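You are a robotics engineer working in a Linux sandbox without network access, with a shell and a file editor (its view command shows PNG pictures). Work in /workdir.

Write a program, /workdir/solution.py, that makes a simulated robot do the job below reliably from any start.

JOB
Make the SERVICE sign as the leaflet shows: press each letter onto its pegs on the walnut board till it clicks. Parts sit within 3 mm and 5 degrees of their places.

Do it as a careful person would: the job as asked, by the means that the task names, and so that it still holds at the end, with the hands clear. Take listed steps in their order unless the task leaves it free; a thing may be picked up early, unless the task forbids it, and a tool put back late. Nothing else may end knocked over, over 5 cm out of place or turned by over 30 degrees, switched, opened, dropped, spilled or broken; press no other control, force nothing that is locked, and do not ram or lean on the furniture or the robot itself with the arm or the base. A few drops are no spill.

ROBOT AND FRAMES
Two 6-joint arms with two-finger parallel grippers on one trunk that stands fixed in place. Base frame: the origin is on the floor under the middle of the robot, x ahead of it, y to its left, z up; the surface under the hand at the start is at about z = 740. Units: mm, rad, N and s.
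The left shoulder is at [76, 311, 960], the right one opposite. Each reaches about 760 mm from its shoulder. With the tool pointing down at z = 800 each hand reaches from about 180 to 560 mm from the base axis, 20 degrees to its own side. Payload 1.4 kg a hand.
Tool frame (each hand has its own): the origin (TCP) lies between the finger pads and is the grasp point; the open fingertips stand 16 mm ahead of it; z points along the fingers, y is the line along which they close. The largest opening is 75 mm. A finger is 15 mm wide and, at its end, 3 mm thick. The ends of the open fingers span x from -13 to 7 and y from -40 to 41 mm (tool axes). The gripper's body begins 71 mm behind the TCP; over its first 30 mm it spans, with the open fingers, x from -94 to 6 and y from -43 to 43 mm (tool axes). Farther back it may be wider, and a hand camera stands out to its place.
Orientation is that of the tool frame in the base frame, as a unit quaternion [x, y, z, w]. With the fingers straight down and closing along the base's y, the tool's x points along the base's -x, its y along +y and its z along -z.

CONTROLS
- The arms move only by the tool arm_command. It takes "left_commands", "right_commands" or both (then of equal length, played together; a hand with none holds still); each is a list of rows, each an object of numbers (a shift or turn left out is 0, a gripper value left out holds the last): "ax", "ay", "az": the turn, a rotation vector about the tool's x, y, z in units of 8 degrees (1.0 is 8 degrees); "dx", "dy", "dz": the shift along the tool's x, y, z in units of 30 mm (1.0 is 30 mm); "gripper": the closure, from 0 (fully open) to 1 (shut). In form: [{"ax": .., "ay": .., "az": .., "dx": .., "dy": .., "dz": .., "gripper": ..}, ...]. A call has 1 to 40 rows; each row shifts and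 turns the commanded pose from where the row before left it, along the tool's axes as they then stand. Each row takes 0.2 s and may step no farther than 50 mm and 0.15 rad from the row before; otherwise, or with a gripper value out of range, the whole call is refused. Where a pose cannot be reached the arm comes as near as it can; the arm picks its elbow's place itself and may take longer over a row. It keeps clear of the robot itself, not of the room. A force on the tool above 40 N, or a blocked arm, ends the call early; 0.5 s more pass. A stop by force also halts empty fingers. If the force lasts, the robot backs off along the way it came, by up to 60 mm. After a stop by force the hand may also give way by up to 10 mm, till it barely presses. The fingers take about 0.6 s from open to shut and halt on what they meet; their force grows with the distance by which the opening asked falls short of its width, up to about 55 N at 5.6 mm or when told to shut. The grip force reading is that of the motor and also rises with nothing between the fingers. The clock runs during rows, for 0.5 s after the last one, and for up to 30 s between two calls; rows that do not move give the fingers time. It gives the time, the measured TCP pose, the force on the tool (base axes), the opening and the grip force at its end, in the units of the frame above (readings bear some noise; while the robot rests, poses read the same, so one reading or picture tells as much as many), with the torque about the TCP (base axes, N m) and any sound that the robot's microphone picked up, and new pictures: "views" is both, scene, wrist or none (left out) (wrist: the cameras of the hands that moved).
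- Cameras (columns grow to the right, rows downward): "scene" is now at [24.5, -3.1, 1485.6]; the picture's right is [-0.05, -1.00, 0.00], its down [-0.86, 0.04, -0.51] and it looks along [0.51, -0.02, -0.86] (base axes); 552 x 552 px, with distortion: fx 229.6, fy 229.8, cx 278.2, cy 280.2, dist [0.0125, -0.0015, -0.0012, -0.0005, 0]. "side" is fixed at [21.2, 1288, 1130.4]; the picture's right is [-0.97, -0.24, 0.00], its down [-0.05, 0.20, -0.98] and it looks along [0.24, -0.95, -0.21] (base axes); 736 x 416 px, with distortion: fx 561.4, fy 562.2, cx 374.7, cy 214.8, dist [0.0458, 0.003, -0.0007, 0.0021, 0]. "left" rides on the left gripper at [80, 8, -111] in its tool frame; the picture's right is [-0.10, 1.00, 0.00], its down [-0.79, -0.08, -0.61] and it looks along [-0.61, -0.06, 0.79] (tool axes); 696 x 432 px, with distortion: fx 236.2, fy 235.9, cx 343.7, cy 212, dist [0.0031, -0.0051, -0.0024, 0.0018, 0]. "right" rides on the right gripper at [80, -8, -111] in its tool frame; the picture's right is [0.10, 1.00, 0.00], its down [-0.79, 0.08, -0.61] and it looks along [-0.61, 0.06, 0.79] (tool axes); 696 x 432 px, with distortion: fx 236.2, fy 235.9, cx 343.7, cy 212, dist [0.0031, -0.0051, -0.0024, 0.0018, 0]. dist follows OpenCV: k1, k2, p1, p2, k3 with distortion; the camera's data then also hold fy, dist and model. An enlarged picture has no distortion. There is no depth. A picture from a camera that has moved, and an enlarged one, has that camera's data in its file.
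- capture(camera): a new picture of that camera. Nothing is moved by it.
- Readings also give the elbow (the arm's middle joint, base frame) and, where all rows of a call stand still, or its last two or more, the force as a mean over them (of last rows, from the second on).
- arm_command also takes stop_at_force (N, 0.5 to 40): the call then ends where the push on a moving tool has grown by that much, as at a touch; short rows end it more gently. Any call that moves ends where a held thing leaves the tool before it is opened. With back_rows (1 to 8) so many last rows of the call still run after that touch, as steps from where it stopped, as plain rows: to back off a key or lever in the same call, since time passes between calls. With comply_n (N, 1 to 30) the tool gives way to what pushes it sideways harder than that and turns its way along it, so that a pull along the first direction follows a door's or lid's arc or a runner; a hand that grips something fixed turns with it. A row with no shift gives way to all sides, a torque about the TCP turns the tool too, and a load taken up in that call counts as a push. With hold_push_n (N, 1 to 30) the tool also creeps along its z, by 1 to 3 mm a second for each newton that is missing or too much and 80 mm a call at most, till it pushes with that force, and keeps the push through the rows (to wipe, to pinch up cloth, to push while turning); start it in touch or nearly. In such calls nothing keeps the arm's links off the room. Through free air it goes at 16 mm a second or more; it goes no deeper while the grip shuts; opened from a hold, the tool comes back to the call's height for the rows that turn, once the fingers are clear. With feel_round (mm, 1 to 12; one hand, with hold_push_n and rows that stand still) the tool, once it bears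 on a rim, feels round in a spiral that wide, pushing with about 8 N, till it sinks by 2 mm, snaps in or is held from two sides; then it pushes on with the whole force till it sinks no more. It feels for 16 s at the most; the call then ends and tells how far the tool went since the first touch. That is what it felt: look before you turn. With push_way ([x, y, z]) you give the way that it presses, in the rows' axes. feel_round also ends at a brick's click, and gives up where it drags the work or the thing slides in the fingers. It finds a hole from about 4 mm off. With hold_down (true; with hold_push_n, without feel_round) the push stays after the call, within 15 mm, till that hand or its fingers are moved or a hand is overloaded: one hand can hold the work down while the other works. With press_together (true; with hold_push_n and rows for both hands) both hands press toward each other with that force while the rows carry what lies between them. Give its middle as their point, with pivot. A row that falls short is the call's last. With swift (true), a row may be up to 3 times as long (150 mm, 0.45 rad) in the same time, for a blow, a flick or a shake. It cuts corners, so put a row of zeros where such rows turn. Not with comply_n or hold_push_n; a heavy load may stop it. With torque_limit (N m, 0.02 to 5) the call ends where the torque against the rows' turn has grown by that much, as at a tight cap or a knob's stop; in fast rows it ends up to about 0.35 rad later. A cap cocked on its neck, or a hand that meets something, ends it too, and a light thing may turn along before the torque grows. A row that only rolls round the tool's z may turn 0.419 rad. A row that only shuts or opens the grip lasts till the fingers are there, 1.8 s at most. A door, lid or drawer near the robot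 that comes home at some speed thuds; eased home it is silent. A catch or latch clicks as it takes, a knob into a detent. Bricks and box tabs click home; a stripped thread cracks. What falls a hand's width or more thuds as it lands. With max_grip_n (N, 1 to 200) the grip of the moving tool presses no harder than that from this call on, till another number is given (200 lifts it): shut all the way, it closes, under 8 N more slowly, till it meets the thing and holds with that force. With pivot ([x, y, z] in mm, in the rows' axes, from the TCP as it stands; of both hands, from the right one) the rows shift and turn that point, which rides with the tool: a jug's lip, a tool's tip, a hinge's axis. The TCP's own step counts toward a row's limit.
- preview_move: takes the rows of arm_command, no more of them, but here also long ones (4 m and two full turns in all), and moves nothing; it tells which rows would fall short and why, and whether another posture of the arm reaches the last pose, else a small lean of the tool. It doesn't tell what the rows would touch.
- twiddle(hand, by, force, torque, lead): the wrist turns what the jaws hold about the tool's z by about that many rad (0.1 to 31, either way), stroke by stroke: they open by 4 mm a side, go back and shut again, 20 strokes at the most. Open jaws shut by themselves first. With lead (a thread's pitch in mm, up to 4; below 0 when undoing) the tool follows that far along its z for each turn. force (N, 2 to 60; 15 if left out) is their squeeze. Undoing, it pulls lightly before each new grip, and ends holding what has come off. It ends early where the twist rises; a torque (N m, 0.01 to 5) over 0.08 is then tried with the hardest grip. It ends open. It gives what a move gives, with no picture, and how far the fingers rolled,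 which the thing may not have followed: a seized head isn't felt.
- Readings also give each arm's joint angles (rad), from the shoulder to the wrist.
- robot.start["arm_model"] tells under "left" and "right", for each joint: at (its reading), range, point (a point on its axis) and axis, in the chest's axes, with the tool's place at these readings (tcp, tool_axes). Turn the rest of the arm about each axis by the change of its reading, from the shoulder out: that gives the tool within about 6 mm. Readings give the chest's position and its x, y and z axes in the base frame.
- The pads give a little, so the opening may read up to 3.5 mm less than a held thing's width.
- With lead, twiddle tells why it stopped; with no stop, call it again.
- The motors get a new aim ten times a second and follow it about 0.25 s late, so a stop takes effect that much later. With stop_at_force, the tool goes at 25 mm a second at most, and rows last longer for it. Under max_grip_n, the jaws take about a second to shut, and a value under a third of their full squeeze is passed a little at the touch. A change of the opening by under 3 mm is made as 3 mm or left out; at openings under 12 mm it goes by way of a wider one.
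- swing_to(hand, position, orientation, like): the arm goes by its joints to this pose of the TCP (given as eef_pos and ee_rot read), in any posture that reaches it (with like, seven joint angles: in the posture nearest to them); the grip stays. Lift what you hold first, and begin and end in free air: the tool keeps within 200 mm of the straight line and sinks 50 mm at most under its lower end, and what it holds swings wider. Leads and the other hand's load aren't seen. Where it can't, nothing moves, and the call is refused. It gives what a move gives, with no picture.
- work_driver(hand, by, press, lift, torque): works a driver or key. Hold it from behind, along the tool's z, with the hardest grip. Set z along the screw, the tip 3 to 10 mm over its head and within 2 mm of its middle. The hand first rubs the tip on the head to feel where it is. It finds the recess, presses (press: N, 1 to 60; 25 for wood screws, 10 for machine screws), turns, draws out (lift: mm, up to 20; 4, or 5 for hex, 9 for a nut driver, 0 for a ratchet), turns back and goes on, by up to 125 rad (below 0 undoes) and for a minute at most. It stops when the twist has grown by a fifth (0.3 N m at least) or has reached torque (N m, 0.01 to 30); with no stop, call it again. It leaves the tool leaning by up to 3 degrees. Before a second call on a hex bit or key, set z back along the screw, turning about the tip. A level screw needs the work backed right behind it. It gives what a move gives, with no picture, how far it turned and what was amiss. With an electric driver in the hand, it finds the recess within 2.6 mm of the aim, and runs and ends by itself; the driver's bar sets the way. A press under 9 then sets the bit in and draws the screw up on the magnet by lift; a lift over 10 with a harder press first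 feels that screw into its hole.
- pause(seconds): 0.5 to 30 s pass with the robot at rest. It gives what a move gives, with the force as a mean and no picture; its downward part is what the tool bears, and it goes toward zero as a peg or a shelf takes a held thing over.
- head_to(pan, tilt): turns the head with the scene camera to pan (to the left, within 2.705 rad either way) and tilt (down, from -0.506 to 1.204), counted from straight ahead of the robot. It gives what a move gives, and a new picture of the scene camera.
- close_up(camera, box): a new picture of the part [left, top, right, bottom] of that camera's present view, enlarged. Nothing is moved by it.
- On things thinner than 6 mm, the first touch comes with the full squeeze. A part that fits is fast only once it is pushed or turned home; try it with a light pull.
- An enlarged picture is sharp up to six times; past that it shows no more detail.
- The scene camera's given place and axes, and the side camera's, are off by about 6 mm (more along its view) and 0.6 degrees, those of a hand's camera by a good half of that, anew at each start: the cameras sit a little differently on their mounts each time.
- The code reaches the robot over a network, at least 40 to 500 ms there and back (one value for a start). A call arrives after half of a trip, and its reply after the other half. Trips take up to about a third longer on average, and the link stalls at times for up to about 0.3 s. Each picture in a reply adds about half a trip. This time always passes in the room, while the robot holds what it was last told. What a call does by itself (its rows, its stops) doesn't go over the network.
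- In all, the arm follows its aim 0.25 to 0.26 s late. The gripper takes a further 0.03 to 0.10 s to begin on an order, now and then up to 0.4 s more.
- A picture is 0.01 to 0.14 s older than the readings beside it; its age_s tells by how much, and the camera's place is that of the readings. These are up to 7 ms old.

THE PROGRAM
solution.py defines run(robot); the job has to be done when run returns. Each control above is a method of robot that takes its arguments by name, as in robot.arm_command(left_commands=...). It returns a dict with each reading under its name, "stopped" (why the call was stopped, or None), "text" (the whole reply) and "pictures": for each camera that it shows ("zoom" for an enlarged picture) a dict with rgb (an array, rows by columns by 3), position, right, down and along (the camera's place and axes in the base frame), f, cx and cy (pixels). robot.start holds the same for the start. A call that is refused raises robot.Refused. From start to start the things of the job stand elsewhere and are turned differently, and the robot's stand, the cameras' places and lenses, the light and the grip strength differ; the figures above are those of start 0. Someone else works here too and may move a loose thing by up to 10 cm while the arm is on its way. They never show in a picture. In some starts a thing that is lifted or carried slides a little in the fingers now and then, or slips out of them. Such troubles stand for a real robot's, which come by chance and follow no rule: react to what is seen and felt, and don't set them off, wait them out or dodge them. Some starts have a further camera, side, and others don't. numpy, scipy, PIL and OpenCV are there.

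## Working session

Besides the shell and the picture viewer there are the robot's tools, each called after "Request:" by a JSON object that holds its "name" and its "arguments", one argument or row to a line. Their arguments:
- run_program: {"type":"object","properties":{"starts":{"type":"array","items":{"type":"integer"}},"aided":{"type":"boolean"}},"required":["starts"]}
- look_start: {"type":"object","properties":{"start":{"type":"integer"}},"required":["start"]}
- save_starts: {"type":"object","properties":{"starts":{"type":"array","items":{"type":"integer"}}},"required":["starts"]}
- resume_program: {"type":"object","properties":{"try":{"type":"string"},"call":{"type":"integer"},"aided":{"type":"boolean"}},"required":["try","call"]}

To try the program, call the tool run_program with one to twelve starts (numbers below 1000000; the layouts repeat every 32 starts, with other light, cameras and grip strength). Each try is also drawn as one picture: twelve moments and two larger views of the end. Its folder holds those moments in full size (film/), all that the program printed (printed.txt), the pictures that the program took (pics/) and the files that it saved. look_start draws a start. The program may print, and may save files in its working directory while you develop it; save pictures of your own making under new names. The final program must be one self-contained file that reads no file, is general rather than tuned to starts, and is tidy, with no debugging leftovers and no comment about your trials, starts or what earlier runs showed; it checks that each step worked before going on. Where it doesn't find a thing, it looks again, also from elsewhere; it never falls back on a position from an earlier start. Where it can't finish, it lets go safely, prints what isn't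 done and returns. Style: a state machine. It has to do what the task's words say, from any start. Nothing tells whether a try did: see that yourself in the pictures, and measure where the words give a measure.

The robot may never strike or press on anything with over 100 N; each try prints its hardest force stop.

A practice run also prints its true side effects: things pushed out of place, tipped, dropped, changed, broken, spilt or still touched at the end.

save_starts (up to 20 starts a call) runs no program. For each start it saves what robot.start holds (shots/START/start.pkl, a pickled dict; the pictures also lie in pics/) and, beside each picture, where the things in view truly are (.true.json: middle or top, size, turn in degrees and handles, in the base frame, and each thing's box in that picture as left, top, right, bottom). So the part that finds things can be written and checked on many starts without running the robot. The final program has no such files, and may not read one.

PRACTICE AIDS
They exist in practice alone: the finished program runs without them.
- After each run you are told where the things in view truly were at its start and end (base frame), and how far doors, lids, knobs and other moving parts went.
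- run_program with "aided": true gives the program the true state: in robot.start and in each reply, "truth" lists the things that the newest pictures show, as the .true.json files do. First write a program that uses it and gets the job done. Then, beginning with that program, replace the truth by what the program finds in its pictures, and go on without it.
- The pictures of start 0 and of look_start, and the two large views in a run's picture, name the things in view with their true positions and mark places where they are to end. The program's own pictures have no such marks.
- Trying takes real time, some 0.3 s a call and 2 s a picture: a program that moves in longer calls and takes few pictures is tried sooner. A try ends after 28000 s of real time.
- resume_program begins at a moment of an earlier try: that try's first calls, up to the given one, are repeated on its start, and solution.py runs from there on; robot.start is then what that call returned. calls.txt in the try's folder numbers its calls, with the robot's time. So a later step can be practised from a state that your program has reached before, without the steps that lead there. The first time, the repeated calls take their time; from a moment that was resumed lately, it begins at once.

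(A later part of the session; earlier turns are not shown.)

```bash
cd /workdir; cat src/p1_geom.py src/p2_parts.py src/p3_kin.py
```

```text
"""Make the SERVICE sign: press the seven letters onto their pegs, from left to right.

The head camera maps the table. Each letter is then measured with a hand camera, gripped, carried
over its pegs, lined up with the board in one picture, pressed home and inspected. A letter that
no arm can take straight to its place is set down in between; one that lies on its side is
turned over first. Lengths are in mm and angles in rad, unless they pass through radians().
"""
from dataclasses import dataclass

import cv2
import numpy as np
from numpy import radians
from scipy.ndimage import gaussian_filter1d
from scipy.spatial.transform import Rotation

TABLE_Z = 740.0
DOWN = np.diag([-1.0, 1.0, -1.0])
SIDES = {'left': 1, 'right': -1}


# ---------------------------------------------------------------- rigid motions

def pose(rotation=np.eye(3), position=(0, 0, 0)):
    rotation, position = np.asarray(rotation), np.asarray(position)
    out = np.zeros(np.broadcast_shapes(rotation.shape[:-2], position.shape[:-1]) + (4, 4))
    out[..., :3, :3], out[..., :3, 3], out[..., 3, 3] = rotation, position, 1
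    return out


def shift(x=0, y=0, z=0):
    return pose(position=(x, y, z))


def raised(frame, height):
    return shift(z=height) @ frame


def about(axis, angle):
    """Rotation matrices about the x, y or z axis (0, 1, 2)."""
    i, j = (axis + 1) % 3, (axis + 2) % 3
    out = np.zeros(np.shape(angle) + (3, 3))
    out[..., axis, axis] = 1
    out[..., i, i] = out[..., j, j] = np.cos(angle)
    out[..., j, i], out[..., i, j] = np.sin(angle), -np.sin(angle)
    return out


def turn(vector):
    return cv2.Rodrigues(np.asarray(vector, float))[0]


def turn_vector(rotation):
    return Rotation.from_matrix(rotation).as_rotvec()


def inverse(frame):
    back = np.swapaxes(frame[..., :3, :3], -1, -2)
    return pose(back, -(back @ frame[..., :3, 3:])[..., 0])


def apply(frame, points):
    return points @ np.swapaxes(frame[..., :3, :3], -1, -2) + frame[..., None, :3, 3]


def nudge(frame, step):
    """The frame moved by a shift and a turn, both in its own axes."""
    return frame @ pose(turn(step[3:]), step[:3])


def offset(frame, other):
    """The step for which nudge(frame, step) is the other frame."""
    between = inverse(frame) @ other
    return np.r_[between[:3, 3], turn_vector(between[:3, :3])]


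def distance(frame, other):
    step = offset(frame, other)
    return np.linalg.norm(step[:3]), np.linalg.norm(step[3:])


def yaw_of(frame):
    return np.arctan2(frame[1, 0] - frame[0, 1], frame[0, 0] + frame[1, 1])


def tilt_of(frame):
    return np.arccos(np.clip(frame[2, 2], -1, 1))


def level(frame, height):
    return pose(about(2, yaw_of(frame)), (frame[0, 3], frame[1, 3], height))


def unit(vectors):
    return vectors / np.maximum(np.linalg.norm(vectors, axis=-1, keepdims=True), 1e-9)


def lattice(xs, ys):
    """Points of the plane z = 0, in rows of equal y."""
    x, y = np.meshgrid(xs, ys)
    return np.stack([x, y, np.zeros_like(x)], -1)


# ---------------------------------------------------------------- the parts

def arc(centre, radii, first, last, facets):
    angles = radians(np.linspace(first, last, facets + 1))
    return np.c_[np.cos(angles), np.sin(angles)] * radii + centre


def stroke(middle, width=14):
    """Outline of a pen stroke along a middle line."""
    steps = unit(np.diff(middle, axis=0))
    along = unit(np.vstack([steps[0], steps[:-1] + steps[1:], steps[-1]]))
    side = np.c_[along[:, 1], -along[:, 0]] * width / 2
    return np.vstack([middle + side, (middle - side)[::-1]])


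def edge_samples(ring, spacing):
    """Points, tangents and outward normals along an anticlockwise ring."""
    points, tangents = [], []
    ring = np.c_[ring, np.zeros(len(ring))]
    for a, b in zip(ring, np.roll(ring, -1, 0)):
        length = np.linalg.norm(b - a)
        count = max(1, int(length / spacing))
        points.append(a + np.outer((np.arange(count) + 0.5) / count, b - a))
        tangents.append(np.tile((b - a) / length, (count, 1)))
    points, tangents = np.vstack(points), np.vstack(tangents)
    return points, tangents, np.cross(tangents, (0, 0, 1))


BRIGHT, WALNUT, BRASS, DARK = range(4)


@dataclass
class Edges:
    """Points on a thing's edges; across each, one picture channel falls from inside to outside."""
    points: np.ndarray
    tangents: np.ndarray
    normals: np.ndarray
    channels: np.ndarray

    @staticmethod
    def of(points, tangents, normals, channel):
        return Edges(points, tangents, normals, np.full(len(points), channel))

    @staticmethod
    def join(parts):
        return Edges(*(np.concatenate(field) for field in zip(*(vars(p).values() for p in parts))))

    def __getitem__(self, keep):
        return Edges(*(field[keep] for field in vars(self).values()))

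    def moved(self, frame):
        back = frame[:3, :3].T
        return Edges(apply(frame, self.points), self.tangents @ back, self.normals @ back, self.channels)


class Shape:
    """A letter as a prism. Its frame is in the middle of its face, x along the text, z out of the face."""
    CELL, HALF = 0.25, 64

    def __init__(self, rings, thickness=19.0):
        rings = [np.array(ring, float) for ring in rings]
        self.thickness = thickness
        self.half = np.r_[np.abs(rings[0]).max(0), thickness / 2]
        self.rim = Edges.join([Edges.of(*edge_samples(ring, 2.5), BRIGHT) for ring in rings])
        self.corners = (np.array(list(np.ndindex(2, 2, 2))) * 2 - (1, 1, 2)) * self.half
        self.mask = np.zeros((int(2 * self.HALF / self.CELL) + 1,) * 2, np.uint8)
        cv2.fillPoly(self.mask, [np.int32((ring + self.HALF) / self.CELL * 16) for ring in rings], 1, shift=4)

    def covers(self, points):
        cell = np.clip(np.rint((points[..., :2] + self.HALF) / self.CELL).astype(int), 0, len(self.mask) - 1)
        return self.mask[cell[..., 1], cell[..., 0]] > 0

    def hides(self, points, eye):
        """Whether the prism stands between these points and the eye, all in its frame."""
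        heights = np.linspace(-self.thickness + 1, 0, 8)[:, None]
        share = (heights - points[:, 2]) / np.maximum(eye[2] - points[:, 2], 1e-3)
        passes = points + share[..., None] * (eye - points)
        return (self.covers(passes) & (share > 0) & (share < 1)).any(0)

    def edges(self, eye):
        """The rim of the face, and the foot of those walls that the eye sees."""
        foot = self.rim.moved(shift(z=-self.thickness))
        foot = foot[(unit(eye - foot.points) * foot.normals).sum(1) > 0.12]
        return Edges.join([self.rim, foot[~self.hides(foot.points + 0.4 * foot.normals, eye)]])


S_HALF = arc((0, 14.5), (17, 14.5), 20, 270, 14)
C_HALF = arc((0, 12), (17.5, 17), 15, 180, 8)
SHAPES = {
    'S': Shape([stroke(np.vstack([S_HALF, -S_HALF[-2::-1]]))]),
    'E': Shape([[(-22, -36), (22, -36), (22, -22), (-8, -22), (-8, -7), (18, -7), (18, 7), (-8, 7), (-8, 22),
                 (22, 22), (22, 36), (-22, 36)]]),
    'R': Shape([[(-24.5, -36), (-10.5, -36), (-10.5, -10), (-3.7, -10), (9, -36), (24.5, -36), (10.9, -8),
                 (20, 1.5), (22.9, 13), (20, 24.5), (12, 33), (1.5, 36), (-24.5, 36)],
                [(-10.5, 4), (-10.5, 22), *arc((-0.3, 13), (8.7, 9), 90, -90, 6)]]),
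    'V': Shape([[(-8, -36), (8, -36), (27, 36), (12.5, 36), (0, -12), (-12.5, 36), (-27, 36)]]),
    'I': Shape([[(-7, -36), (7, -36), (7, 36), (-7, 36)]]),
    'C': Shape([stroke(np.vstack([C_HALF, C_HALF[::-1] * (1, -1)]))]),
    'F': Shape([[(-22, -36), (-8, -36), (-8, -7), (18, -7), (18, 7), (-8, 7), (-8, 22), (22, 22), (22, 36),
                 (-22, 36)]]),
    'L': Shape([[(-21, -36), (21, -36), (21, -22), (-7, -22), (-7, 36), (-21, 36)]]),
    'lying I': Shape([[(-9.5, -36), (9.5, -36), (9.5, 36), (-9.5, 36)]], 14.0),
}

# The board's frame is in the middle of its top, x along the text. Each place: letter, its middle, its pegs.
BOARD_HALF = np.array([234.7, 59.75, 10.35])
BOARD_Z = TABLE_Z + 2 * BOARD_HALF[2]
SEAT_HEIGHT = 20.3  # of the face of a letter that is home; one that only rests on its pegs is CATCH higher
CATCH = 1.2
PLACES = [
    ('S', -177.3, [(-177.3, 29), (-177.3, -29)]),
    ('E', -114.2, [(-129.2, 29), (-102.2, -29)]),
    ('R', -50.75, [(-68.25, 27), (-68.25, -26)]),
    ('V', 17.55, [(0.3, 26), (34.8, 26)]),
    ('I', 68.5, [(68.5, 20), (68.5, -20)]),
    ('C', 117.0, [(99.5, 0), (117.0, -29)]),
    ('E', 179.15, [(164.15, 29), (191.15, -29)]),
]
PEG_HEIGHT = 8.0
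PEG_RINGS = np.array([(2.4, 6.15), (1.7, 7.4)])  # radius and height at the foot and the top of a peg's cap
LEAFLET_HALF, LEAFLET_LEAN = np.array([30.0, 215.0, 155.0]), radians(30)
STAND = (shift(42, 0, 826), np.array([127.0, 444.0, 35.0]))  # the robot's own base plate


# ---------------------------------------------------------------- arm geometry

class Kinematics:
    """Six joints: base yaw, shoulder, elbow, wrist pitch, wrist yaw and roll. All calls take arrays of poses."""

    def __init__(self, start, side):
        model = start['arm_model'][side]
        points = np.array(model['point']) + start['chest position']
        at, ranges, mirror = np.array(model['at']), np.array(model['range']), -SIDES[side]
        self.base = np.r_[points[0, :2], points[1, 2]]
        self.shoulder = np.linalg.norm(points[1] - self.base)
        upper, fore = points[3] - points[1], points[4] - points[3]
        self.upper, self.fore = np.linalg.norm(upper), np.linalg.norm(fore)
        self.crook = at[3] - np.arccos(upper @ fore / self.upper / self.fore)
        axis = unit(np.array(model['axis'][5]))
        wrist = points[5] + axis * ((points[4] - points[5]) @ axis)
        self.link = np.linalg.norm(wrist - points[4])
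        self.tool = np.array(model['tool_axes']) @ (np.array(model['tcp']) + start['chest position'] - wrist)
        self.limits = np.sort([mirror * ranges[0], ranges[1], ranges[3], ranges[4], ranges[5] - np.pi / 2, ranges[6]])

    def chain(self, q):
        """Elbow, wrist pitch joint, and the frame of the link after it."""
        swing = about(2, q[..., 0])
        link = swing @ about(1, q[..., 1:4].sum(-1))
        elbow = self.base + self.shoulder * swing[..., 0] + self.upper * (swing @ about(1, q[..., 1]))[..., 2]
        joint = elbow + self.fore * (swing @ about(1, q[..., 1] + q[..., 2] - self.crook))[..., 2]
        return elbow, joint, pose(link, joint + self.link * link[..., 2])

    def forward(self, q):
        return self.chain(q)[2] @ pose(about(0, q[..., 4]) @ about(2, q[..., 5])) @ shift(*self.tool)

    def joints(self, tool):
        """Joint angles for tool poses, and how far the wrist stays inside the arm's full stretch."""
        wrist = tool[..., :3, 3] - tool[..., :3, :3] @ self.tool - self.base
        yaw = np.arctan2(wrist[..., 1], wrist[..., 0])
        local = about(2, -yaw) @ tool[..., :3, :3]
        pitch = np.arctan2(local[..., 0, 2], local[..., 2, 2]) % (2 * np.pi)
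        out = np.hypot(wrist[..., 0], wrist[..., 1]) - self.shoulder - self.link * np.sin(pitch)
        up = wrist[..., 2] - self.link * np.cos(pitch)
        span = np.hypot(out, up)
        bend = np.arccos(np.clip((span ** 2 - self.upper ** 2 - self.fore ** 2) / (2 * self.upper * self.fore), -1, 1))
        shoulder = np.arctan2(out, up) - np.arctan2(self.fore * np.sin(bend), self.upper + self.fore * np.cos(bend))
        elbow = bend + self.crook
        q = np.stack([yaw, shoulder, elbow, pitch - shoulder - elbow, -np.arcsin(np.clip(local[..., 1, 2], -1, 1)),
                      np.arctan2(local[..., 1, 0], local[..., 1, 1])], -1)
        return q, self.upper + self.fore - span
```

```bash
cd /workdir; cat src/p4_view.py src/p5_find.py
```

```text
# ---------------------------------------------------------------- measuring in pictures

class View:
    """One picture with its camera."""

    def __init__(self, picture):
        self.rgb = np.asarray(picture['rgb'], np.float32)
        self.size = np.array(self.rgb.shape[1::-1])
        self.focal = np.array([picture['f'], picture.get('fy', picture['f'])])
        self.centre = np.array([picture['cx'], picture['cy']])
        self.lens = picture.get('dist', np.zeros(5))
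        axes = np.array([picture['right'], picture['down'], picture['along']]).T
        self.pose = pose(Rotation.from_matrix(axes).as_matrix(), picture['position'])
        red, green, blue = cv2.GaussianBlur(self.rgb, (0, 0), 0.6).transpose(2, 0, 1)
        grey = self.rgb @ np.float32([0.5, 0.35, 0.15])
        self.channels = np.dstack([0.2 * np.sqrt(grey + 4), 2 * np.log((red + 6) / (green + 6)),
                                   (green - 1.2 * blue) / 60, -np.log(grey + 20)])
        self.hidden = np.zeros(grey.shape, np.float32)

    def pixels(self, points):
        """Pixels of points that are given in the camera's frame."""
        x, y = np.moveaxis(points[..., :2] / np.maximum(points[..., 2:], 1), -1, 0)
        k1, k2, p1, p2, k3 = self.lens
        r = np.minimum(x * x + y * y, 4)
        gain = 1 + r * (k1 + r * (k2 + r * k3))
        bent = [x * gain + 2 * p1 * x * y + p2 * (r + 2 * x * x), y * gain + p1 * (r + 2 * y * y) + 2 * p2 * x * y]
        return np.stack(bent, -1) * self.focal + self.centre

    def margin(self, pixels):
        return np.minimum(pixels, self.size - 1 - pixels).min(-1)

    def sample(self, image, pixels):
        flat = np.float32(pixels).reshape(len(pixels), -1, 2)
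        values = cv2.remap(image, flat, None, cv2.INTER_LINEAR, borderMode=cv2.BORDER_REPLICATE)
        return values.reshape(pixels.shape[:-1] + image.shape[2:])

    def hide(self, corners):
        """Ignore from now on what lies behind this convex body, given in the camera's frame."""
        hull = cv2.convexHull(np.int32(self.pixels(corners)))
        cv2.fillConvexPoly(self.hidden, hull, 1)
        cv2.polylines(self.hidden, [hull], True, 1, 7)

    def shows(self, pixels):
        return (self.margin(pixels) > 4) & (self.sample(self.hidden, pixels) < 0.5)

    def box(self, points, border):
        """The part of the picture that holds these points, for a close-up; None if they are out of view."""
        pixels = self.pixels(points)
        low, high = np.maximum(pixels.min(0) - border, 0), np.minimum(pixels.max(0) + border, self.size)
        return [int(v) for v in (*low, *high)] if (high - low).min() > 20 else None

    def project(self, frame, edges):
        """Pixels of the edge points of a thing at this frame, and their outward directions in the picture."""
        pixels = self.pixels(apply(frame, edges.points))
        along = unit(self.pixels(apply(frame, edges.points + 0.2 * edges.tangents)) - pixels)
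        across = along[:, ::-1] * (1, -1)
        outward = self.pixels(apply(frame, edges.points + 0.2 * edges.normals)) - pixels
        return pixels, across * np.sign((outward * across).sum(1, keepdims=True))

    def profiles(self, edges, pixels, across, steps):
        """Each edge's own channel at these steps across it."""
        values = self.sample(self.channels, pixels[..., None, :] + across[..., None, :] * steps[:, None])
        return values[np.arange(len(values)), ..., edges.channels]

    def seek(self, frame, edges, reach):
        """For each edge point: how many pixels outward the edge lies, and how strong it is (0 if not seen)."""
        pixels, across = self.project(frame, edges)
        along = across[:, ::-1] * (1, -1)
        steps = np.arange(-np.ceil(reach) - 3, np.ceil(reach) + 3.1, 0.5)
        profile = np.mean([self.profiles(edges, pixels + k * along, across, steps) for k in (-1.2, 0, 1.2)], 0)
        fall = -2 * gaussian_filter1d(profile, 1.6, axis=1, order=1)
        rows = np.arange(len(fall))
        peak = 6 + np.argmax((fall * (1 - 0.3 * (steps / (reach + 1)) ** 2))[:, 6:-6], 1)
        before, top, after = (fall[rows, peak + k] for k in (-1, 0, 1))
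        found = steps[peak] + 0.25 * np.clip((before - after) / np.minimum(before - 2 * top + after, -1e-9), -2, 2)
        sound = (np.abs(found) < reach + 0.5) & (top > 0.015)
        return pixels, across, found, top * sound


@dataclass
class Fit:
    frame: np.ndarray
    information: np.ndarray
    share: float


def slide(view, frame, edges, steps, blur, count=1):
    """Of these small steps of the thing, those few that put most of its edges on edges in the picture."""
    edges = edges[view.shows(view.pixels(apply(frame, edges.points)))]
    if len(edges.points) < 12:
        return [frame]
    edges = edges[::1 + len(edges.points) // 150]
    pivot = shift(*edges.points.mean(0))
    frames = frame @ pivot @ pose(Rotation.from_rotvec(steps[:, 3:]).as_matrix(), steps[:, :3]) @ inverse(pivot)
    width = blur * view.focal[0] / np.maximum(apply(frame, edges.points)[:, 2], 50)
    across = view.project(frame, edges)[1] * np.maximum(width, 1)[:, None]
    scores = []
    for some in np.array_split(frames, 1 + len(frames) // 4000):
        pixels = view.pixels(apply(some, edges.points)).swapaxes(0, 1)
        sides = view.profiles(edges, pixels, across[:, None], np.array([-1.0, 1.0]))
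        scores.extend((np.clip(sides[..., 0] - sides[..., 1], -0.25, 0.5) * view.shows(pixels)).mean(0))
    scores, best = np.array(scores), []
    for _ in range(count):
        best.append(scores.argmax())
        scores[np.linalg.norm((steps - steps[best[-1]]) * (1, 1, 1, 30, 30, 30), axis=1) < 2 * blur] = -1
    return frames[best]


def grid_steps(x=None, y=None, z=None, roll=None, pitch=None, yaw=None):
    """All combinations of steps; each range is given as (largest, spacing)."""
    axes = [np.arange(-r[0], r[0] + r[1] / 2, r[1]) if r else [0.0] for r in (x, y, z, roll, pitch, yaw)]
    return np.stack(np.meshgrid(*axes), -1).reshape(-1, 6)


def fit(view, frame, model, spread, reach=3.0, expected=None):
    """Refine the frame of a thing in the camera's frame by its edges.

    model gives the edges that show from an eye point; spread is how far the frame may plausibly be
    from the expected one, along and about its own axes; reach is how far off its edges may be, in mm.
    """
    expected = frame if expected is None else expected
    prior = np.diag(np.asarray(spread, float) ** -2)
    probes = np.diag([0.01] * 3 + [1e-4] * 3)
    information, share = np.zeros((6, 6)), 0.0
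    for narrowing in (1, 0.6, 0.3, 0, 0):
        edges = model(inverse(frame)[:3, 3])
        edges = edges[view.shows(view.pixels(apply(frame, edges.points)))]
        if len(edges.points) < 12:
            return Fit(frame, np.zeros((6, 6)), 0.0)
        span = max(1.5, narrowing * reach * view.focal[0] / np.median(apply(frame, edges.points)[:, 2]))
        pixels, across, found, strength = view.seek(frame, edges, span)
        slopes = np.stack([((view.pixels(apply(nudge(frame, p), edges.points)) - pixels) * across).sum(1) / p.sum()
                           for p in probes], 1)
        trust = np.minimum(strength / 0.08, 1) ** 2 / 0.35 ** 2
        pull, step = offset(frame, expected), np.zeros(6)
        for tolerance in np.linspace(1, 0.2, 6) * span:
            weights = trust / (1 + ((found - slopes @ step) / tolerance) ** 2) ** 2
            information = slopes.T @ (slopes * weights[:, None])
            step = np.linalg.solve(information + prior, slopes.T @ (weights * found) + prior @ pull)
        frame = nudge(frame, step)
        share = np.mean((strength > 0) & (np.abs(found - slopes @ step) < 0.7))
    return Fit(frame, information, share)


# ---------------------------------------------------------------- finding things

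def seat(index):
    """Frame of a letter that is home, in the board's frame."""
    return shift(PLACES[index][1], 0, SEAT_HEIGHT)


def peg_edges(pegs, eye):
    """Points on the outlines of the pegs' bright caps as seen from the eye."""
    feet = np.c_[pegs, np.zeros(len(pegs))]
    ray = unit(feet + (0, 0, PEG_HEIGHT) - eye)[:, None]
    side = unit(np.cross(ray, (0, 0, 1)))
    angles = radians(np.arange(15, 360, 30))[:, None]
    normals = np.cos(angles) * side + np.sin(angles) * np.cross(side, ray)
    rings = unit(normals * (1, 1, 0))[:, :, None] * PEG_RINGS[:, :1] + PEG_RINGS[:, 1:] * (0, 0, 1)
    outermost = (rings * normals[:, :, None]).sum(-1).argmax(-1)
    points = np.take_along_axis(rings, outermost[..., None, None], 2)[:, :, 0] + feet[:, None]
    return Edges.of(*(part.reshape(-1, 3) for part in (points, np.cross(normals, ray), normals)), BRASS)


def board_model(filled):
    """The edges of the board, its bare pegs and the letters at the places that are filled."""
    x, y = BOARD_HALF[:2]
    points, tangents, normals = edge_samples(np.array([(-x, -y), (x, -y), (x, y), (-x, y)]), 4.0)
    rim = Edges.of(points, tangents, normals, WALNUT)[np.abs(points[:, 1]) > 28]
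    pegs = np.array([peg for i, place in enumerate(PLACES) if i not in filled for peg in place[2]])

    def model(eye):
        facing = (unit(eye - rim.points) * rim.normals).sum(1)
        wall = rim[facing > 0.15]
        parts = [rim[facing < -0.02], Edges.of(wall.points, wall.tangents, wall.normals, BRIGHT)]
        edges = Edges.join(parts + [peg_edges(pegs, eye)] if len(pegs) else parts)
        for i in filled:
            back, shape = inverse(seat(i)), SHAPES[PLACES[i][0]]
            edges = edges[~shape.hides(apply(back, edges.points), apply(back, eye[None])[0])]
        return Edges.join([edges] + [SHAPES[PLACES[i][0]].rim.moved(seat(i)) for i in filled])
    return model


class Chart:
    """Pictures laid flat on a level plane: rows run along the base's y, columns along its x."""
    CELL = 2.0

    def __init__(self, views, low, high, height):
        self.low, self.height, self.views = np.array(low, float), height, views
        self.points = lattice(*(np.arange(a, b, self.CELL) for a, b in zip(low, high))) + (0, 0, height)
        self.channels = np.zeros(self.points.shape[:2] + (4,), np.float32)
        self.source = np.zeros(self.points.shape[:2], int)
        best = np.zeros(self.points.shape[:2])
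        for index, view in enumerate(views):
            local = apply(inverse(view.pose), self.points)
            pixels = view.pixels(local)
            quality = np.minimum(view.margin(pixels), 60) * view.focal[0] * (local[..., 2] > 20) * view.shows(pixels)
            better = quality > best
            self.channels[better] = view.sample(view.channels, pixels)[better]
            self.source[better], best[better] = index, quality[better]
        self.seen = best > 0

    def cell(self, point):
        """Row and column of a point."""
        index = np.rint((np.asarray(point)[..., :2] - self.low) / self.CELL).astype(int)
        return tuple(np.moveaxis(np.clip(index[..., ::-1], 0, np.array(self.seen.shape) - 1), -1, 0))

    def patches(self, mask):
        """The base-frame points of each connected patch of a mask, largest first."""
        count, labels, stats, _ = cv2.connectedComponentsWithStats(np.uint8(mask & self.seen))
        order = 1 + np.argsort(-stats[1:, cv2.CC_STAT_AREA])
        return [self.points[labels == i][:, :2] for i in order[:8]]

    def strokes(self):
        """How much each cell stands out as part of something bright and narrow, from 0 to 1."""
        light = -self.channels[..., DARK]
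        light = np.where(self.seen, light, np.median(light[self.seen]))
        ground = cv2.morphologyEx(cv2.medianBlur(light, 5), cv2.MORPH_OPEN, disc(22 / self.CELL))
        return np.clip((light - cv2.blur(ground, (15, 15)) - 0.25) / 0.7, 0, 1) * self.seen


def disc(radius):
    return cv2.getStructuringElement(cv2.MORPH_ELLIPSE, (2 * int(radius) + 1,) * 2)


def standardised(rows):
    return unit(rows - rows.mean(-1, keepdims=True))


class Stencils:
    """Every shape at every turn, to be laid over a chart."""
    HALF, PLAY = 25, 10

    def __init__(self):
        steps = np.arange(-self.HALF, self.HALF + 1) * Chart.CELL
        grid = lattice(steps, steps)
        self.inside = np.linalg.norm(grid, axis=-1) <= steps[-1]
        self.points = grid[self.inside]
        self.kinds, self.yaws = list(SHAPES), radians(np.arange(0, 360, 6))
        turned = grid @ about(2, self.yaws)[:, None]
        masks = [[cv2.GaussianBlur(np.float32(m), (0, 0), 0.8)[self.inside] for m in SHAPES[kind].covers(turned)]
                 for kind in self.kinds]
        self.masks = standardised(np.array(masks))

    def match(self, strokes, row, column):
        """Near this cell, the best (score, kind, yaw, row, column) of each kind, best first."""
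        size = self.HALF + self.PLAY
        patch = cv2.getRectSubPix(strokes, (2 * size + 1,) * 2, (float(column), float(row)))
        windows = np.lib.stride_tricks.sliding_window_view(patch, self.inside.shape)[..., self.inside]
        scores = self.masks @ standardised(windows.reshape(-1, len(self.points))).T
        found = []
        for kind, table in zip(self.kinds, scores):
            yaw, i, j = np.unravel_index(table.argmax(), (len(self.yaws),) + windows.shape[:2])
            found.append((table.max(), kind, self.yaws[yaw], row + i - self.PLAY, column + j - self.PLAY))
        return sorted(found, reverse=True)

    def likeness(self, view, frame, kind):
        """Correlation of the picture with the shape's face at this frame in the camera's frame."""
        pixels = view.pixels(apply(frame, self.points))
        shown = view.shows(pixels)
        light = view.sample(view.channels, pixels)[shown, BRIGHT]
        face = SHAPES[kind].covers(self.points)[shown]
        if face.sum() < 40:
            return 0.0
        top = np.median(light[face])
        return standardised(np.clip(light, 0.75 * top, top)) @ standardised(face * 1.0)


STENCILS = Stencils()


@dataclass(eq=False)
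class Letter:
    kind: str
    frame: np.ndarray
    face_down: bool = False

    @property
    def shape(self):
        return SHAPES[self.kind]

    @property
    def turned(self):
        return self.face_down or self.kind == 'lying I'

    @property
    def middle(self):
        return self.frame[:3, 3]

    @property
    def box(self):
        return self.frame @ shift(z=-self.shape.half[2]), self.shape.half


def find_letters(chart, spread):
    """The letters that a chart shows, in the base frame; spread is how far off their height and tilt may be."""
    strokes = np.float32(chart.strokes())
    density = cv2.GaussianBlur(strokes, (0, 0), 16 / chart.CELL)
    peaks = (density == cv2.dilate(density, disc(8))) & (density > 0.08)
    found = []
    for row, column in np.argwhere(peaks):
        guesses = STENCILS.match(strokes, row, column)
        for score, kind, yaw, i, j in guesses[:3]:
            if score < max(0.62, guesses[0][0] - 0.12):
                break
            cell = chart.cell(chart.low + chart.CELL * np.array([j, i]))
            view, point = chart.views[chart.source[cell]], chart.points[cell]
            ray = point - view.pose[:3, 3]
            point = point + ray / ray[2] * (SHAPES[kind].thickness - 19)
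            guess = inverse(view.pose) @ pose(about(2, yaw), point)
            result = fit(view, guess, SHAPES[kind].edges, spread, 4.0)
            likeness = STENCILS.likeness(view, result.frame, kind)
            if result.share > 0.6 and likeness > 0.7:
                found.append((likeness + 0.3 * result.share, Letter(kind, view.pose @ result.frame)))
    letters = []
    for score, letter in sorted(found, key=lambda pair: -pair[0]):
        if all(np.linalg.norm((letter.middle - other.middle)[:2]) > 32 for other in letters):
            letters.append(letter)
    return letters


def find_board(chart):
    """Rough frame of the board: the reddish oblong of its size. None if there is none."""
    redness = cv2.medianBlur(chart.channels[..., WALNUT].copy(), 5)
    mask = np.uint8(redness > np.median(redness[chart.seen]) + 0.45)
    mask = cv2.morphologyEx(cv2.morphologyEx(mask, cv2.MORPH_CLOSE, disc(6)), cv2.MORPH_OPEN, disc(14))
    for patch in chart.patches(mask > 0):
        middle, sizes, angle = cv2.minAreaRect(np.float32(patch))
        if abs(max(sizes) - 2 * BOARD_HALF[0]) < 80 and abs(min(sizes) - 2 * BOARD_HALF[1]) < 40:
            yaw = radians(angle + 90 * (sizes[1] > sizes[0])) % np.pi - np.pi
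            return pose(about(2, yaw), (*middle, BOARD_Z))
    return None


def find_leaflet(chart):
    """The box round the leaflet, which leans back from its foot on the table. None if there is none."""
    light = -chart.channels[..., DARK]
    mask = np.uint8(light > np.median(light[chart.seen]) + 0.4)
    mask = cv2.morphologyEx(cv2.morphologyEx(mask, cv2.MORPH_CLOSE, disc(1)), cv2.MORPH_OPEN, disc(2))
    for patch in chart.patches(mask > 0):
        columns = np.unique(patch[:, 1])
        foot = np.array([(patch[patch[:, 1] == y, 0].min(), y) for y in columns])
        best = np.zeros(len(foot), bool)
        for slope in np.linspace(-0.6, 0.6, 121):
            depth = foot[:, 0] - slope * foot[:, 1]
            on_line = np.abs(depth - np.sort(depth)[len(depth) // 3]) < 4
            best = on_line if on_line.sum() > best.sum() else best
        if best.sum() > 100 and abs(np.ptp(foot[best, 1]) - 2 * LEAFLET_HALF[1]) < 110:
            slope, depth = np.polyfit(foot[best, 1], foot[best, 0], 1)
            y = (foot[best, 1].min() + foot[best, 1].max()) / 2
            frame = pose(about(2, -np.arctan(slope)) @ about(1, LEAFLET_LEAN), (depth + slope * y, y, TABLE_Z))
            if np.ptp(patch[:, 0]) > 60 and frame[0, 3] > 450:
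                return frame @ shift(LEAFLET_HALF[0] - 6, 0, LEAFLET_HALF[2]), LEAFLET_HALF + (0, 15, 10)
    return None


def find_table(chart):
    """Mask of the chart's cells that have the colour of the bare table top."""
    colour = cv2.blur(chart.channels, (3, 3))
    middle = np.abs(chart.points[..., 1]) < 400
    usual = np.median(colour[middle & chart.seen], 0)
    alike = (np.abs(colour - usual)[..., [WALNUT, DARK]] < (0.2, 0.5)).all(-1) & chart.seen
    return cv2.morphologyEx(np.uint8(alike), cv2.MORPH_CLOSE, disc(2)) > 0


def shows_holes(view, frame, x, z):
    """Whether the I at this frame in the camera's frame shows its two dark holes along the line (x, z)."""
    spots = np.array([[(x, y + along, z) for along in (-1, 0, 1)] for y in (-20, 20, -30, -10, 10, 30)])
    light = view.sample(view.rgb, view.pixels(apply(frame, spots))).mean((1, 2))
    note('holes', light)
    return light[:2].mean() < 0.8 * light[2:].mean()


def track_letter(view, frame, shape, steps, spread):
    """Fit of a letter that should be near this frame in the camera's frame."""
    guesses = slide(view, frame, shape.edges(inverse(frame)[:3, 3]), steps, 2.0, 6)
    return max((fit(view, guess, shape.edges, spread, 3.0, frame) for guess in guesses), key=lambda one: one.share)


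def track_board(view, frame, filled, slack):
    """Fit of the board that should be within slack (mm) of this frame in the camera's frame."""
    model, spread = board_model(filled), np.r_[[slack] * 3, [slack / 300] * 3]
    edges = model(inverse(frame)[:3, 3])
    steps = grid_steps((slack, slack / 6), (slack, slack / 8), (slack / 2, slack / 2), yaw=(slack / 160, slack / 1000))
    guess = slide(view, frame, edges, steps, 1.5 + slack / 8)[0]
    if slack > 10:
        guess = fit(view, guess, lambda eye: edges[edges.channels != BRASS], spread, slack / 3).frame
        guess = slide(view, guess, edges, grid_steps((slack, 1.0), (4, 2)), 1.5)[0]
    return fit(view, guess, model, spread, 3.0)
```

```bash
cd /workdir; cat src/p6_arm.py src/p7_plan.py
```

```text
# ---------------------------------------------------------------- the arms

OPEN = 75.0
FINGER_EDGE = np.array([(-21.8, 0, -3), (-5.3, 0, 16.1), (6, 0, 16), (6, 2.7, 16), (6, 7.5, -11), (6, 11.2, -20)])
FINGER_PROFILE = np.array([(6, 3, 16), (-5.3, 3, 16), (6, 5, 4), (-16, 5, 4), (6, 8, -10), (-27, 8, -10),
                           (6, 13, -25), (-34, 13, -25)])  # x, thickness, z


def finger_corners(opening):
    """Corner points of each of the two fingers, in the tool's frame."""
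    one = np.vstack([FINGER_PROFILE * (1, 0, 1), FINGER_PROFILE]) + (0, opening / 2, 0)
    return one, one * (1, -1, 1)


def finger_edges():
    """The outline of the open fingers as their hand camera sees it."""
    corners = FINGER_EDGE + (0, OPEN / 2, 0)
    normals = [(0, -1, 0), (0, -1, 0), (0, 0, 1), (0, 1, 0), (0, 1, 0)]
    parts = []
    for a, b, normal, count in zip(corners, corners[1:], normals, (10, 5, 3, 10, 8)):
        points = a + np.outer((np.arange(count) + 1) / (count + 1), b - a)
        for mirror in ((1, 1, 1), (1, -1, 1)):
            tangents, outward = (np.tile(v * np.array(mirror), (count, 1)) for v in (unit(b - a), normal))
            parts.append(Edges.of(points * mirror, tangents, outward, DARK))
    return Edges.join(parts)


def eased(count):
    """Shares of a way in so many steps, starting and ending slowly."""
    t = np.arange(1, count + 1) / count
    return t - 0.7 * np.sin(2 * np.pi * t) / (2 * np.pi)


class Setback(Exception):
    """A step did not work out as it should."""


class Arm:
    """One arm with its camera, and a running estimate of how its readings differ from the truth.

    The estimate holds six joint zeros, a step of the arm's base and a step of the tool that is
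    valid near the latest look only. All poses that go in and out are true ones, except for
    `reading` and `aim`.
    """
    STIFFNESS = np.array([75e3, 75e3, 70e3, 13e3, 13e3, 13e3])  # N mm per rad
    LOCAL = np.r_[[1.5] * 3, radians([0.4] * 3)]
    SPREAD = np.r_[radians([1.2, 1.5, 1.5, 2, 2, 3]), 8, 8, 5, radians([0.4] * 3), LOCAL]

    def __init__(self, robot, side):
        self.robot, self.side, self.reply = robot, side, robot.start
        self.kin = Kinematics(robot.start, side)
        self.aim, self.snapped = self.reading, False
        self.lens = View(robot.start['pictures'][side] if side in robot.start['pictures']
                         else robot.capture(camera=side)['pictures'][side])
        self.mount = inverse(self.reading) @ self.lens.pose
        self.errors, self.covariance = np.zeros(18), np.diag(self.SPREAD ** 2)
        self.looked_at = self.kin.joints(self.reading)[0]
        self.home = pose(about(2, 1.3 * SIDES[side]) @ DOWN, self.kin.base + (60, 220 * SIDES[side], 40))

    # -- readings

    @property
    def reading(self):
        rotation = Rotation.from_quat(self.reply[self.side + '_ee_rot']).as_matrix()
        return pose(rotation, self.reply[self.side + '_eef_pos'])

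    @property
    def opening(self):
        return self.reply[self.side + '_opening']

    @property
    def force(self):
        return np.array(self.reply[self.side + '_contact_force'])

    @property
    def tool(self):
        return self.tool_at(self.kin.joints(self.reading)[0], self.errors)

    def stand(self, errors):
        return nudge(shift(*self.kin.base), errors[6:12]) @ shift(*-self.kin.base)

    def tool_at(self, q, errors):
        return nudge(self.stand(errors) @ self.kin.forward(q + errors[:6]), errors[12:])

    def joints_for(self, tools):
        """Joint readings at true poses, and the least room left to a limit there, roughly in mm."""
        local = inverse(nudge(np.eye(4), self.errors[12:]))
        q, stretch = self.kin.joints(inverse(self.stand(self.errors)) @ tools @ local)
        q = q - self.errors[:6]
        room = np.minimum(q - self.kin.limits[:, 0], self.kin.limits[:, 1] - q).min(-1)
        return q, np.minimum(np.minimum(stretch, 120 * (q[..., 2] - self.kin.crook - 0.15)), 150 * room)

    def reading_for(self, tools):
        return self.kin.forward(self.joints_for(tools)[0])

    # -- looking

    def picture(self, points=None, border=14):
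        """A picture of the hand camera, enlarged to these base-frame points, with the fingers masked."""
        camera = self.tool @ self.mount
        box = None if points is None else self.lens.box(apply(inverse(camera), points), border)
        if box is None:
            view = View(self.robot.capture(camera=self.side)['pictures'][self.side])
        else:
            view = View(self.robot.close_up(camera=self.side, box=box)['pictures']['zoom'])
        view.pose = camera
        for finger in finger_corners(self.opening):
            view.hide(apply(inverse(self.mount), finger))
        return view

    def find_fingers(self):
        """Measure where the camera sits on the hand, from the outline of the open fingers."""
        edges, nominal = finger_edges(), inverse(self.mount)
        box = self.lens.box(apply(nominal, edges.points), 26)
        view = View(self.robot.close_up(camera=self.side, box=box)['pictures']['zoom'])
        guess = slide(view, nominal, edges, grid_steps((9, 1), (8, 1), (9, 3)), 1.0)[0]
        result = fit(view, guess, lambda eye: edges, np.r_[2.5, 2.5, 3.5, radians([0.25] * 3)], 2.0, nominal)
        if result.share > 0.7:
            self.mount = inverse(result.frame)
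        return result.share > 0.7

    def learn(self, result, believed, spread):
        """Take in a fit of a thing that is believed to be at a frame within a spread; returns its best frame."""
        q = self.kin.joints(self.reading)[0]
        keep = np.r_[np.ones(12), np.full(6, 0.98 * np.exp(-np.linalg.norm(q - self.looked_at) / 1.5))]
        self.looked_at, start = q, self.errors * keep
        covariance = self.covariance * np.outer(keep, keep) + np.diag((1 - keep ** 2) * self.SPREAD ** 2)
        doubt = np.diag(np.asarray(spread, float) ** 2)
        noise = doubt + np.linalg.inv(result.information + np.diag([1e-3] * 3 + [10.0] * 3))

        def miss(errors):
            return offset(believed, self.tool_at(q, errors) @ self.mount @ result.frame)

        errors = start
        for _ in range(3):
            now = miss(errors)
            slopes = np.stack([(miss(errors + probe) - now) / 1e-5 for probe in 1e-5 * np.eye(18)], 1)
            gain = covariance @ slopes.T @ np.linalg.inv(slopes @ covariance @ slopes.T + noise)
            errors = start - gain @ (now + slopes @ (start - errors))
        self.errors, self.covariance = errors, (np.eye(18) - gain @ slopes) @ covariance
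        return nudge(believed, doubt @ np.linalg.solve(noise, miss(errors)))

    # -- moving

    def follow(self, aims, opening=None, lag=25):
        """Send the arm through these aims, one row each. It has to end within lag (mm) of the last."""
        rows = []
        for before, aim in zip([self.aim, *aims], aims):
            step = offset(before, aim)
            values = np.r_[step[:3] / 30, np.degrees(step[3:]) / 8]
            rows.append(dict(zip(('dx', 'dy', 'dz', 'ax', 'ay', 'az'), values.tolist())))
        if opening is not None:
            rows[0]['gripper'] = float(np.clip(1 - opening / OPEN, 0, 1))
        for first in range(0, len(rows), 40):
            self.reply = self.robot.arm_command(**{self.side + '_commands': rows[first:first + 40]})
            self.aim = aims[min(first + 40, len(rows)) - 1]
            self.snapped |= 'snap' in str(self.reply.get('heard'))
            short = 'out of reach' in self.reply['text'] or distance(self.aim, self.reading)[0] > lag
            if self.reply['stopped'] or short:
                self.aim = self.reading
                raise Setback(f"the {self.side} arm stopped: {self.reply['stopped'] or 'it fell short'}")

    def line_to(self, aim, stride=25.0):
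        step = offset(self.aim, aim)
        count = np.ceil(1.7 * max(np.linalg.norm(step[:3]) / stride, np.linalg.norm(step[3:]) / 0.13, 0.01))
        return [nudge(self.aim, share * step) for share in eased(int(count))]

    def corrected(self, target, gain=1.0):
        """The aim, changed by as much as the tool is off this target."""
        return nudge(self.aim, gain * offset(self.reading, self.reading_for(target)))

    def move(self, target, opening=None, stride=25.0):
        self.follow(self.line_to(self.corrected(target), stride), opening)

    def settle(self, target, tolerance, tries=4):
        """Work the tool onto a target against the joints' friction, which is strongest up and down."""
        for _ in range(tries):
            apart = np.linalg.norm((self.tool - target)[:3, 3] * (1, 1, 0.4))
            if apart < tolerance and distance(self.tool, target)[1] < tolerance / 60:
                break
            self.follow(self.line_to(self.corrected(target, 0.85), 8))

    def sink(self, target, near, patience=3, stride=3.0):
        """Lower the tool onto a target in short steps that keep it right over it and bear only lightly on
        what it meets. Ends near the target or where the tool sinks no more; returns the height that is left."""
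        deepest = self.aim[2, 3] - self.reading[2, 3] - stride - 5
        height, stalls = self.tool[2, 3] - target[2, 3], 0
        while height > near and stalls < patience:
            aim = self.corrected(raised(target, max(height - stride, 0)), 0.9)
            aim[2, 3] = max(aim[2, 3], self.reading[2, 3] + deepest)
            self.follow(self.line_to(aim, 4))
            before, height = height, self.tool[2, 3] - target[2, 3]
            stalls = 0 if before - height > 1 else stalls + 1
            note('   sink', (self.tool - target)[:3, 3], self.force)
        return height

    def grip(self, opening):
        self.follow([self.aim] * 2, opening)

    def give(self, q, point):
        """How far each joint's aim has to lie beyond it per newton that a point of the tool pushes down."""
        heights = apply(self.kin.forward(q + 1e-5 * np.eye(7, 6)), point[None])[:, 0, 2]
        return (heights[6] - heights[:6]) / 1e-5 / self.STIFFNESS

    def press(self, point):
        """Push straight down with a point of the tool, harder and harder till something snaps, and ease off."""
        rest, load = self.kin.joints(self.aim)[0], 0.0
        give = self.give(self.kin.joints(self.reading)[0], point)
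        while not self.snapped and self.force[2] < 32 and load < 50:
            more = np.clip(34 - self.force[2], 2, 12 if load < 12 else 4)
            self.follow(self.kin.forward(rest + np.outer(load + more * eased(3), give)), lag=200)
            load += more
            note('   press', round(load, 1), self.tool[:3, 3], self.force)
        self.follow(self.kin.forward(rest + np.outer(load * (1 - eased(8)), give)))


# ---------------------------------------------------------------- planning

HOVER = 55.0       # height over a grip from which the hand looks, and at which letters travel
FLOOR = 3.0        # the fingertips stay this far above the underside of a letter
PITCHES = (-24, -12, 0, 10, 20, 28, 35, 42, 48)
TURN_OVER = (-28, 44)


@dataclass(frozen=True)
class Grip:
    """Where the fingers meet a letter, in its frame, and the direction in which they close."""
    x: float
    y: float
    degrees: float
    width: float
    cost: float = 0.0
    presses: bool = False
    gap: float = 9.0

    @property
    def opening(self):
        return min(self.width + 2 * self.gap, OPEN)

    @property
    def tight(self):
        return self.width > OPEN - 8

    def tool(self, thickness, flipped, pitch):
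        """The tool's pose in the letter's frame, with the fingers leaning away from the camera by pitch."""
        lean = about(1, -radians(pitch)) @ DOWN
        x, z = np.meshgrid(np.linspace(0, 1, 12), np.linspace(-14, 16, 31))
        pad = np.stack([6 - x * (11.3 + 0.86 * (16 - z)), 0 * x, z], -1).reshape(-1, 3) @ lean.T
        height = FLOOR - thickness - pad[:, 2].min()
        touching = pad[pad[:, 2] + height < 0, 0]
        heading = pose(about(2, radians(self.degrees - 90 + 180 * flipped)), (self.x, self.y, 0))
        return heading @ pose(lean, (-touching.mean(), 0, height))


GRIPS = {
    'S': [Grip(-0.3, 15, 32, 46, 0, True), Grip(0.3, -15, 32, 46, 0, True), Grip(0, 0, 90, 72, 1.5)],
    'E': [Grip(-2, 0, 0, 40, 0, True), Grip(0, 0, 90, 72, 1.5)],
    'R': [Grip(-0.8, 13, 0, 47.4, 0, True), Grip(-16, 0, 90, 72, 1.5)],
    'V': [Grip(16.8, 24, -14.7, 14, 0, True, 4.5), Grip(-16.8, 24, 14.7, 14, 0, True, 4.5), Grip(10, 0, 90, 72, 2)],
    'I': [Grip(0, 0, 0, 14, 0, True), Grip(0, 0, 90, 72, 1.5)],
    'C': [Grip(-17.5, 0, 0, 14, 0, True), Grip(0, 0, 90, 71.6, 1.5)],
    'lying I': [Grip(0, 0, 0, 19), Grip(0, 0, 90, 72, 1.5)],
}


# Where the fingertips press a letter home: (x, y, directions of the line between them, their opening).
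ANY_WAY = range(0, 180, 15)
PRESSES = {'S': (0, 0, ANY_WAY, 0), 'E': (-1, 0, ANY_WAY, 0), 'R': (-12, -2, ANY_WAY, 0), 'V': (0, 13, [0], 25),
           'I': (0, 0, ANY_WAY, 0), 'C': (-11, -19, ANY_WAY, 0)}


@dataclass
class Hold:
    """A way to hold a letter: the tool's pose in the letter's frame."""
    arm: Arm
    grip: Grip
    flipped: bool
    pitch: float
    tool: np.ndarray


@dataclass
class Leg:
    """One pick of a letter; it ends on the table at `stage` or, without one, on the board or turned over."""
    hold: Hold
    stage: np.ndarray = None


def hand_points(side, opening):
    """Points on the hand in the tool's frame, each with the room that it needs."""
    fingers = np.vstack(finger_corners(opening))
    body = [(x, y, z) for x, z in ((-60, -42), (-94, -60), (6, -60), (-94, -100), (6, -100), (-94, -140))
            for y in (-45, -15, 15, 45)]
    camera = [(x, 8 * SIDES[side] + y, z) for x, z in ((64, -103), (86, -103), (99, -117), (80, -131))
              for y in (-22, 0, 22)]
    return np.vstack([fingers, body, camera]), np.r_[[2.0] * len(fingers), [6.0] * (len(body) + len(camera))]


class Room:
    """Boxes that the arms keep clear of."""

    def __init__(self, boxes):
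        self.backs = inverse(np.array([frame for frame, _ in boxes]))
        self.halves = np.array([half for _, half in boxes])

    def gaps(self, points):
        local = np.einsum('bij,...j->...bi', self.backs[:, :3, :3], points) + self.backs[:, :3, 3]
        beyond = np.abs(local) - self.halves
        return (np.linalg.norm(np.maximum(beyond, 0), axis=-1) + np.minimum(beyond.max(-1), 0)).min(-1)

    def clearance(self, arm, tools, opening, load=np.zeros((0, 3))):
        """For each tool pose, the least spare room round the arm, the hand and points of its load."""
        points, needs = hand_points(arm.side, opening)
        spare = self.gaps(apply(tools, np.vstack([points, load]))) - np.r_[needs, [3.0] * len(load)]
        elbow, joint, link = arm.kin.chain(arm.joints_for(tools)[0] + arm.errors[:6])
        wrist = apply(link, np.array([(0, 0, 0), (-50, 0, -10), (-100, 0, 0)]))
        limbs = np.concatenate([wrist, np.stack([joint, (joint + elbow) / 2], -2)], -2)
        return np.minimum(spare.min(-1), self.gaps(apply(arm.stand(arm.errors), limbs)).min(-1) - 48)


def reach_cost(arm, tools, hover):
    room = np.minimum(arm.joints_for(tools)[1], arm.joints_for(raised(tools, hover))[1])
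    return np.where(room > 4, 0.6 * np.exp(-np.abs(room) / 10), np.inf)


class Planner:
    """Finds the cheapest chain of picks that brings a letter to its place, or turns it over."""
    STEP_COST = 1.0

    def __init__(self, arms, room, letter, goal):
        """goal is the letter's frame when it is home, or None if it is to be turned over."""
        self.room, self.letter, self.goal = room, letter, goal
        self.holds = [Hold(arm, grip, flipped, pitch, grip.tool(letter.shape.thickness, flipped, pitch))
                      for arm in arms for grip in GRIPS[letter.kind] for flipped in (False, True) for pitch in PITCHES]
        self.effort = np.array([self.STEP_COST + hold.grip.cost + (hold.pitch / 60) ** 2 for hold in self.holds])

    def sweep(self, hold, last):
        """The tool's poses in the letter's frame that a pick with this hold takes in."""
        if last and self.goal is None:
            return np.array([hold.grip.tool(self.letter.shape.thickness, hold.flipped, pitch) for pitch in TURN_OVER])
        return hold.tool[None]

    def is_clear(self, hold, frame, last=False, hover=HOVER, opening=None):
        tools = frame @ self.sweep(hold, last)
        way = np.concatenate([raised(tools, height) for height in np.linspace(0, hover, 4)])
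        return self.room.clearance(hold.arm, way, opening or hold.grip.opening).min() > 0

    def ending(self, hold):
        """What it costs to do the last pick with this hold."""
        if self.goal is None:
            return 0 if hold.grip.tight and hold.pitch == 20 else np.inf
        if not hold.grip.presses or not self.is_clear(hold, self.goal, True, 30, hold.grip.width + 8):
            return np.inf
        return reach_cost(hold.arm, self.goal @ hold.tool, 30) + (hold.pitch / 26) ** 4

    def costs(self, frames, last, usable):
        table = np.full((len(frames), len(self.holds)), np.inf)
        for k in np.flatnonzero(usable):
            hold = self.holds[k]
            table[:, k] = reach_cost(hold.arm, frames[:, None] @ self.sweep(hold, last), HOVER).max(1)
        return table

    def first_leg(self, stages, stage_costs):
        """The next pick, and the cost of the whole chain; stages are frames at which the letter may be set down."""
        ending = np.array([self.ending(hold) for hold in self.holds])
        frames = np.concatenate([self.letter.frame[None], stages])
        final = self.costs(frames, True, np.isfinite(ending)) + ending + self.effort
        for k in np.argsort(final[0]):
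            if final[0, k] > 2 * self.STEP_COST or self.is_clear(self.holds[k], frames[0], True):
                break
            final[0, k] = np.inf
        if final[0].min() <= 2 * self.STEP_COST:
            return Leg(self.holds[final[0].argmin()]), final[0].min()
        reach = self.costs(frames, False, np.ones(len(self.holds)))
        parking = np.r_[np.inf, stage_costs]
        for _ in range(600):
            chain, cost = self.cheapest(final, reach, parking)
            if not np.isfinite(cost):
                break
            blocked = [(i, k, last) for i, k, last in chain if not self.is_clear(self.holds[k], frames[i], last)]
            if not blocked:
                return Leg(self.holds[chain[0][1]], frames[chain[1][0]] if len(chain) > 1 else None), cost
            for i, k, last in blocked:
                (final if last else reach)[i, k] = np.inf
        return None, np.inf

    def cheapest(self, final, reach, parking):
        """The best chain of up to three picks, as (frame, hold, whether last) at each pick and set-down."""
        levels = [(final, None)]
        for _ in range(2):
            onward = reach + (levels[-1][0].min(1) + parking)[:, None]
            levels.append((reach + onward.min(0) + self.effort, onward.argmin(0)))
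        best = int(np.argmin([table[0].min() for table, _ in levels]))
        chain, at = [], 0
        for table, stage in levels[best::-1]:
            k = table[at].argmin()
            chain.append((at, k, stage is None))
            if stage is not None:
                at = stage[k]
                chain.append((at, k, False))
        return chain, levels[best][0][0].min()


def press_pose(arm, room, frame, kind):
    """The tool's pose for pressing the letter at this frame, the point of it that touches, and the opening."""
    x, y, directions, opening = PRESSES[kind]
    options = []
    for degrees in (one + flip for one in directions for flip in (-90, 90)):
        for pitch in PITCHES:
            tip = np.array([np.clip(pitch, -5.3, 6), 0, 16])
            tool = frame @ pose(about(2, radians(degrees)) @ about(1, -radians(pitch)) @ DOWN, (x, y, 0)) @ shift(*-tip)
            strain = np.linalg.norm(arm.give(arm.joints_for(tool)[0], tip)[3:])
            options.append((reach_cost(arm, tool, 20) + 150 * strain + 0.4 * distance(arm.tool, tool)[1], tool, tip))
    for cost, tool, tip in sorted(options, key=lambda option: option[0]):
        if np.isfinite(cost) and room.clearance(arm, raised(tool, 6), opening) > 0:
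            return tool, tip, opening
    raise Setback(f'the {arm.side} hand cannot reach the {kind} to press it')


def free_path(arm, room, target, opening, load=np.zeros((0, 3))):
    """Tool poses from here to the target: straight in the joints, or bowed up and out to clear things."""
    start, end = arm.joints_for(arm.tool)[0], arm.joints_for(target)[0]
    probe = arm.kin.forward(start + np.linspace(0, 1, 21)[:, None] * (end - start))
    steps = np.array([distance(a, b) for a, b in zip(probe, probe[1:])]).max(0) * 20
    best, best_spare = None, -np.inf
    for up, out in sorted(((u, o) for u in (0, 15, 35, 70, 120) for o in (0, -40, 40, 90, 150)), key=np.linalg.norm):
        count = int(1.7 * max((steps[0] + np.pi * np.hypot(up, out)) / 46, steps[1] / 0.135)) + 2
        shares = np.r_[0, np.sort(np.r_[eased(count), np.linspace(0.02, 0.98, 25)])]
        bow = pose(position=np.sin(np.pi * shares)[:, None] * (out, 0, up))
        tools = bow @ arm.tool_at(start + shares[:, None] * (end - start), arm.errors)
        gap, play = room.clearance(arm, tools, opening, load), arm.joints_for(tools)[1]
        wanted = np.minimum(np.interp(shares, (0, 0.2, 0.8, 1), (gap[0] - 1, 8, 8, gap[-1] - 1)), 8)
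        spare = min((gap - wanted).min(), 5 * (play.min() - min(play[0] - 0.5, play[-1] - 0.5, 3)))
        if spare > best_spare:
            best, best_spare = tools[np.searchsorted(shares, eased(count))], spare
        if spare >= 0:
            break
    return best, best_spare
```

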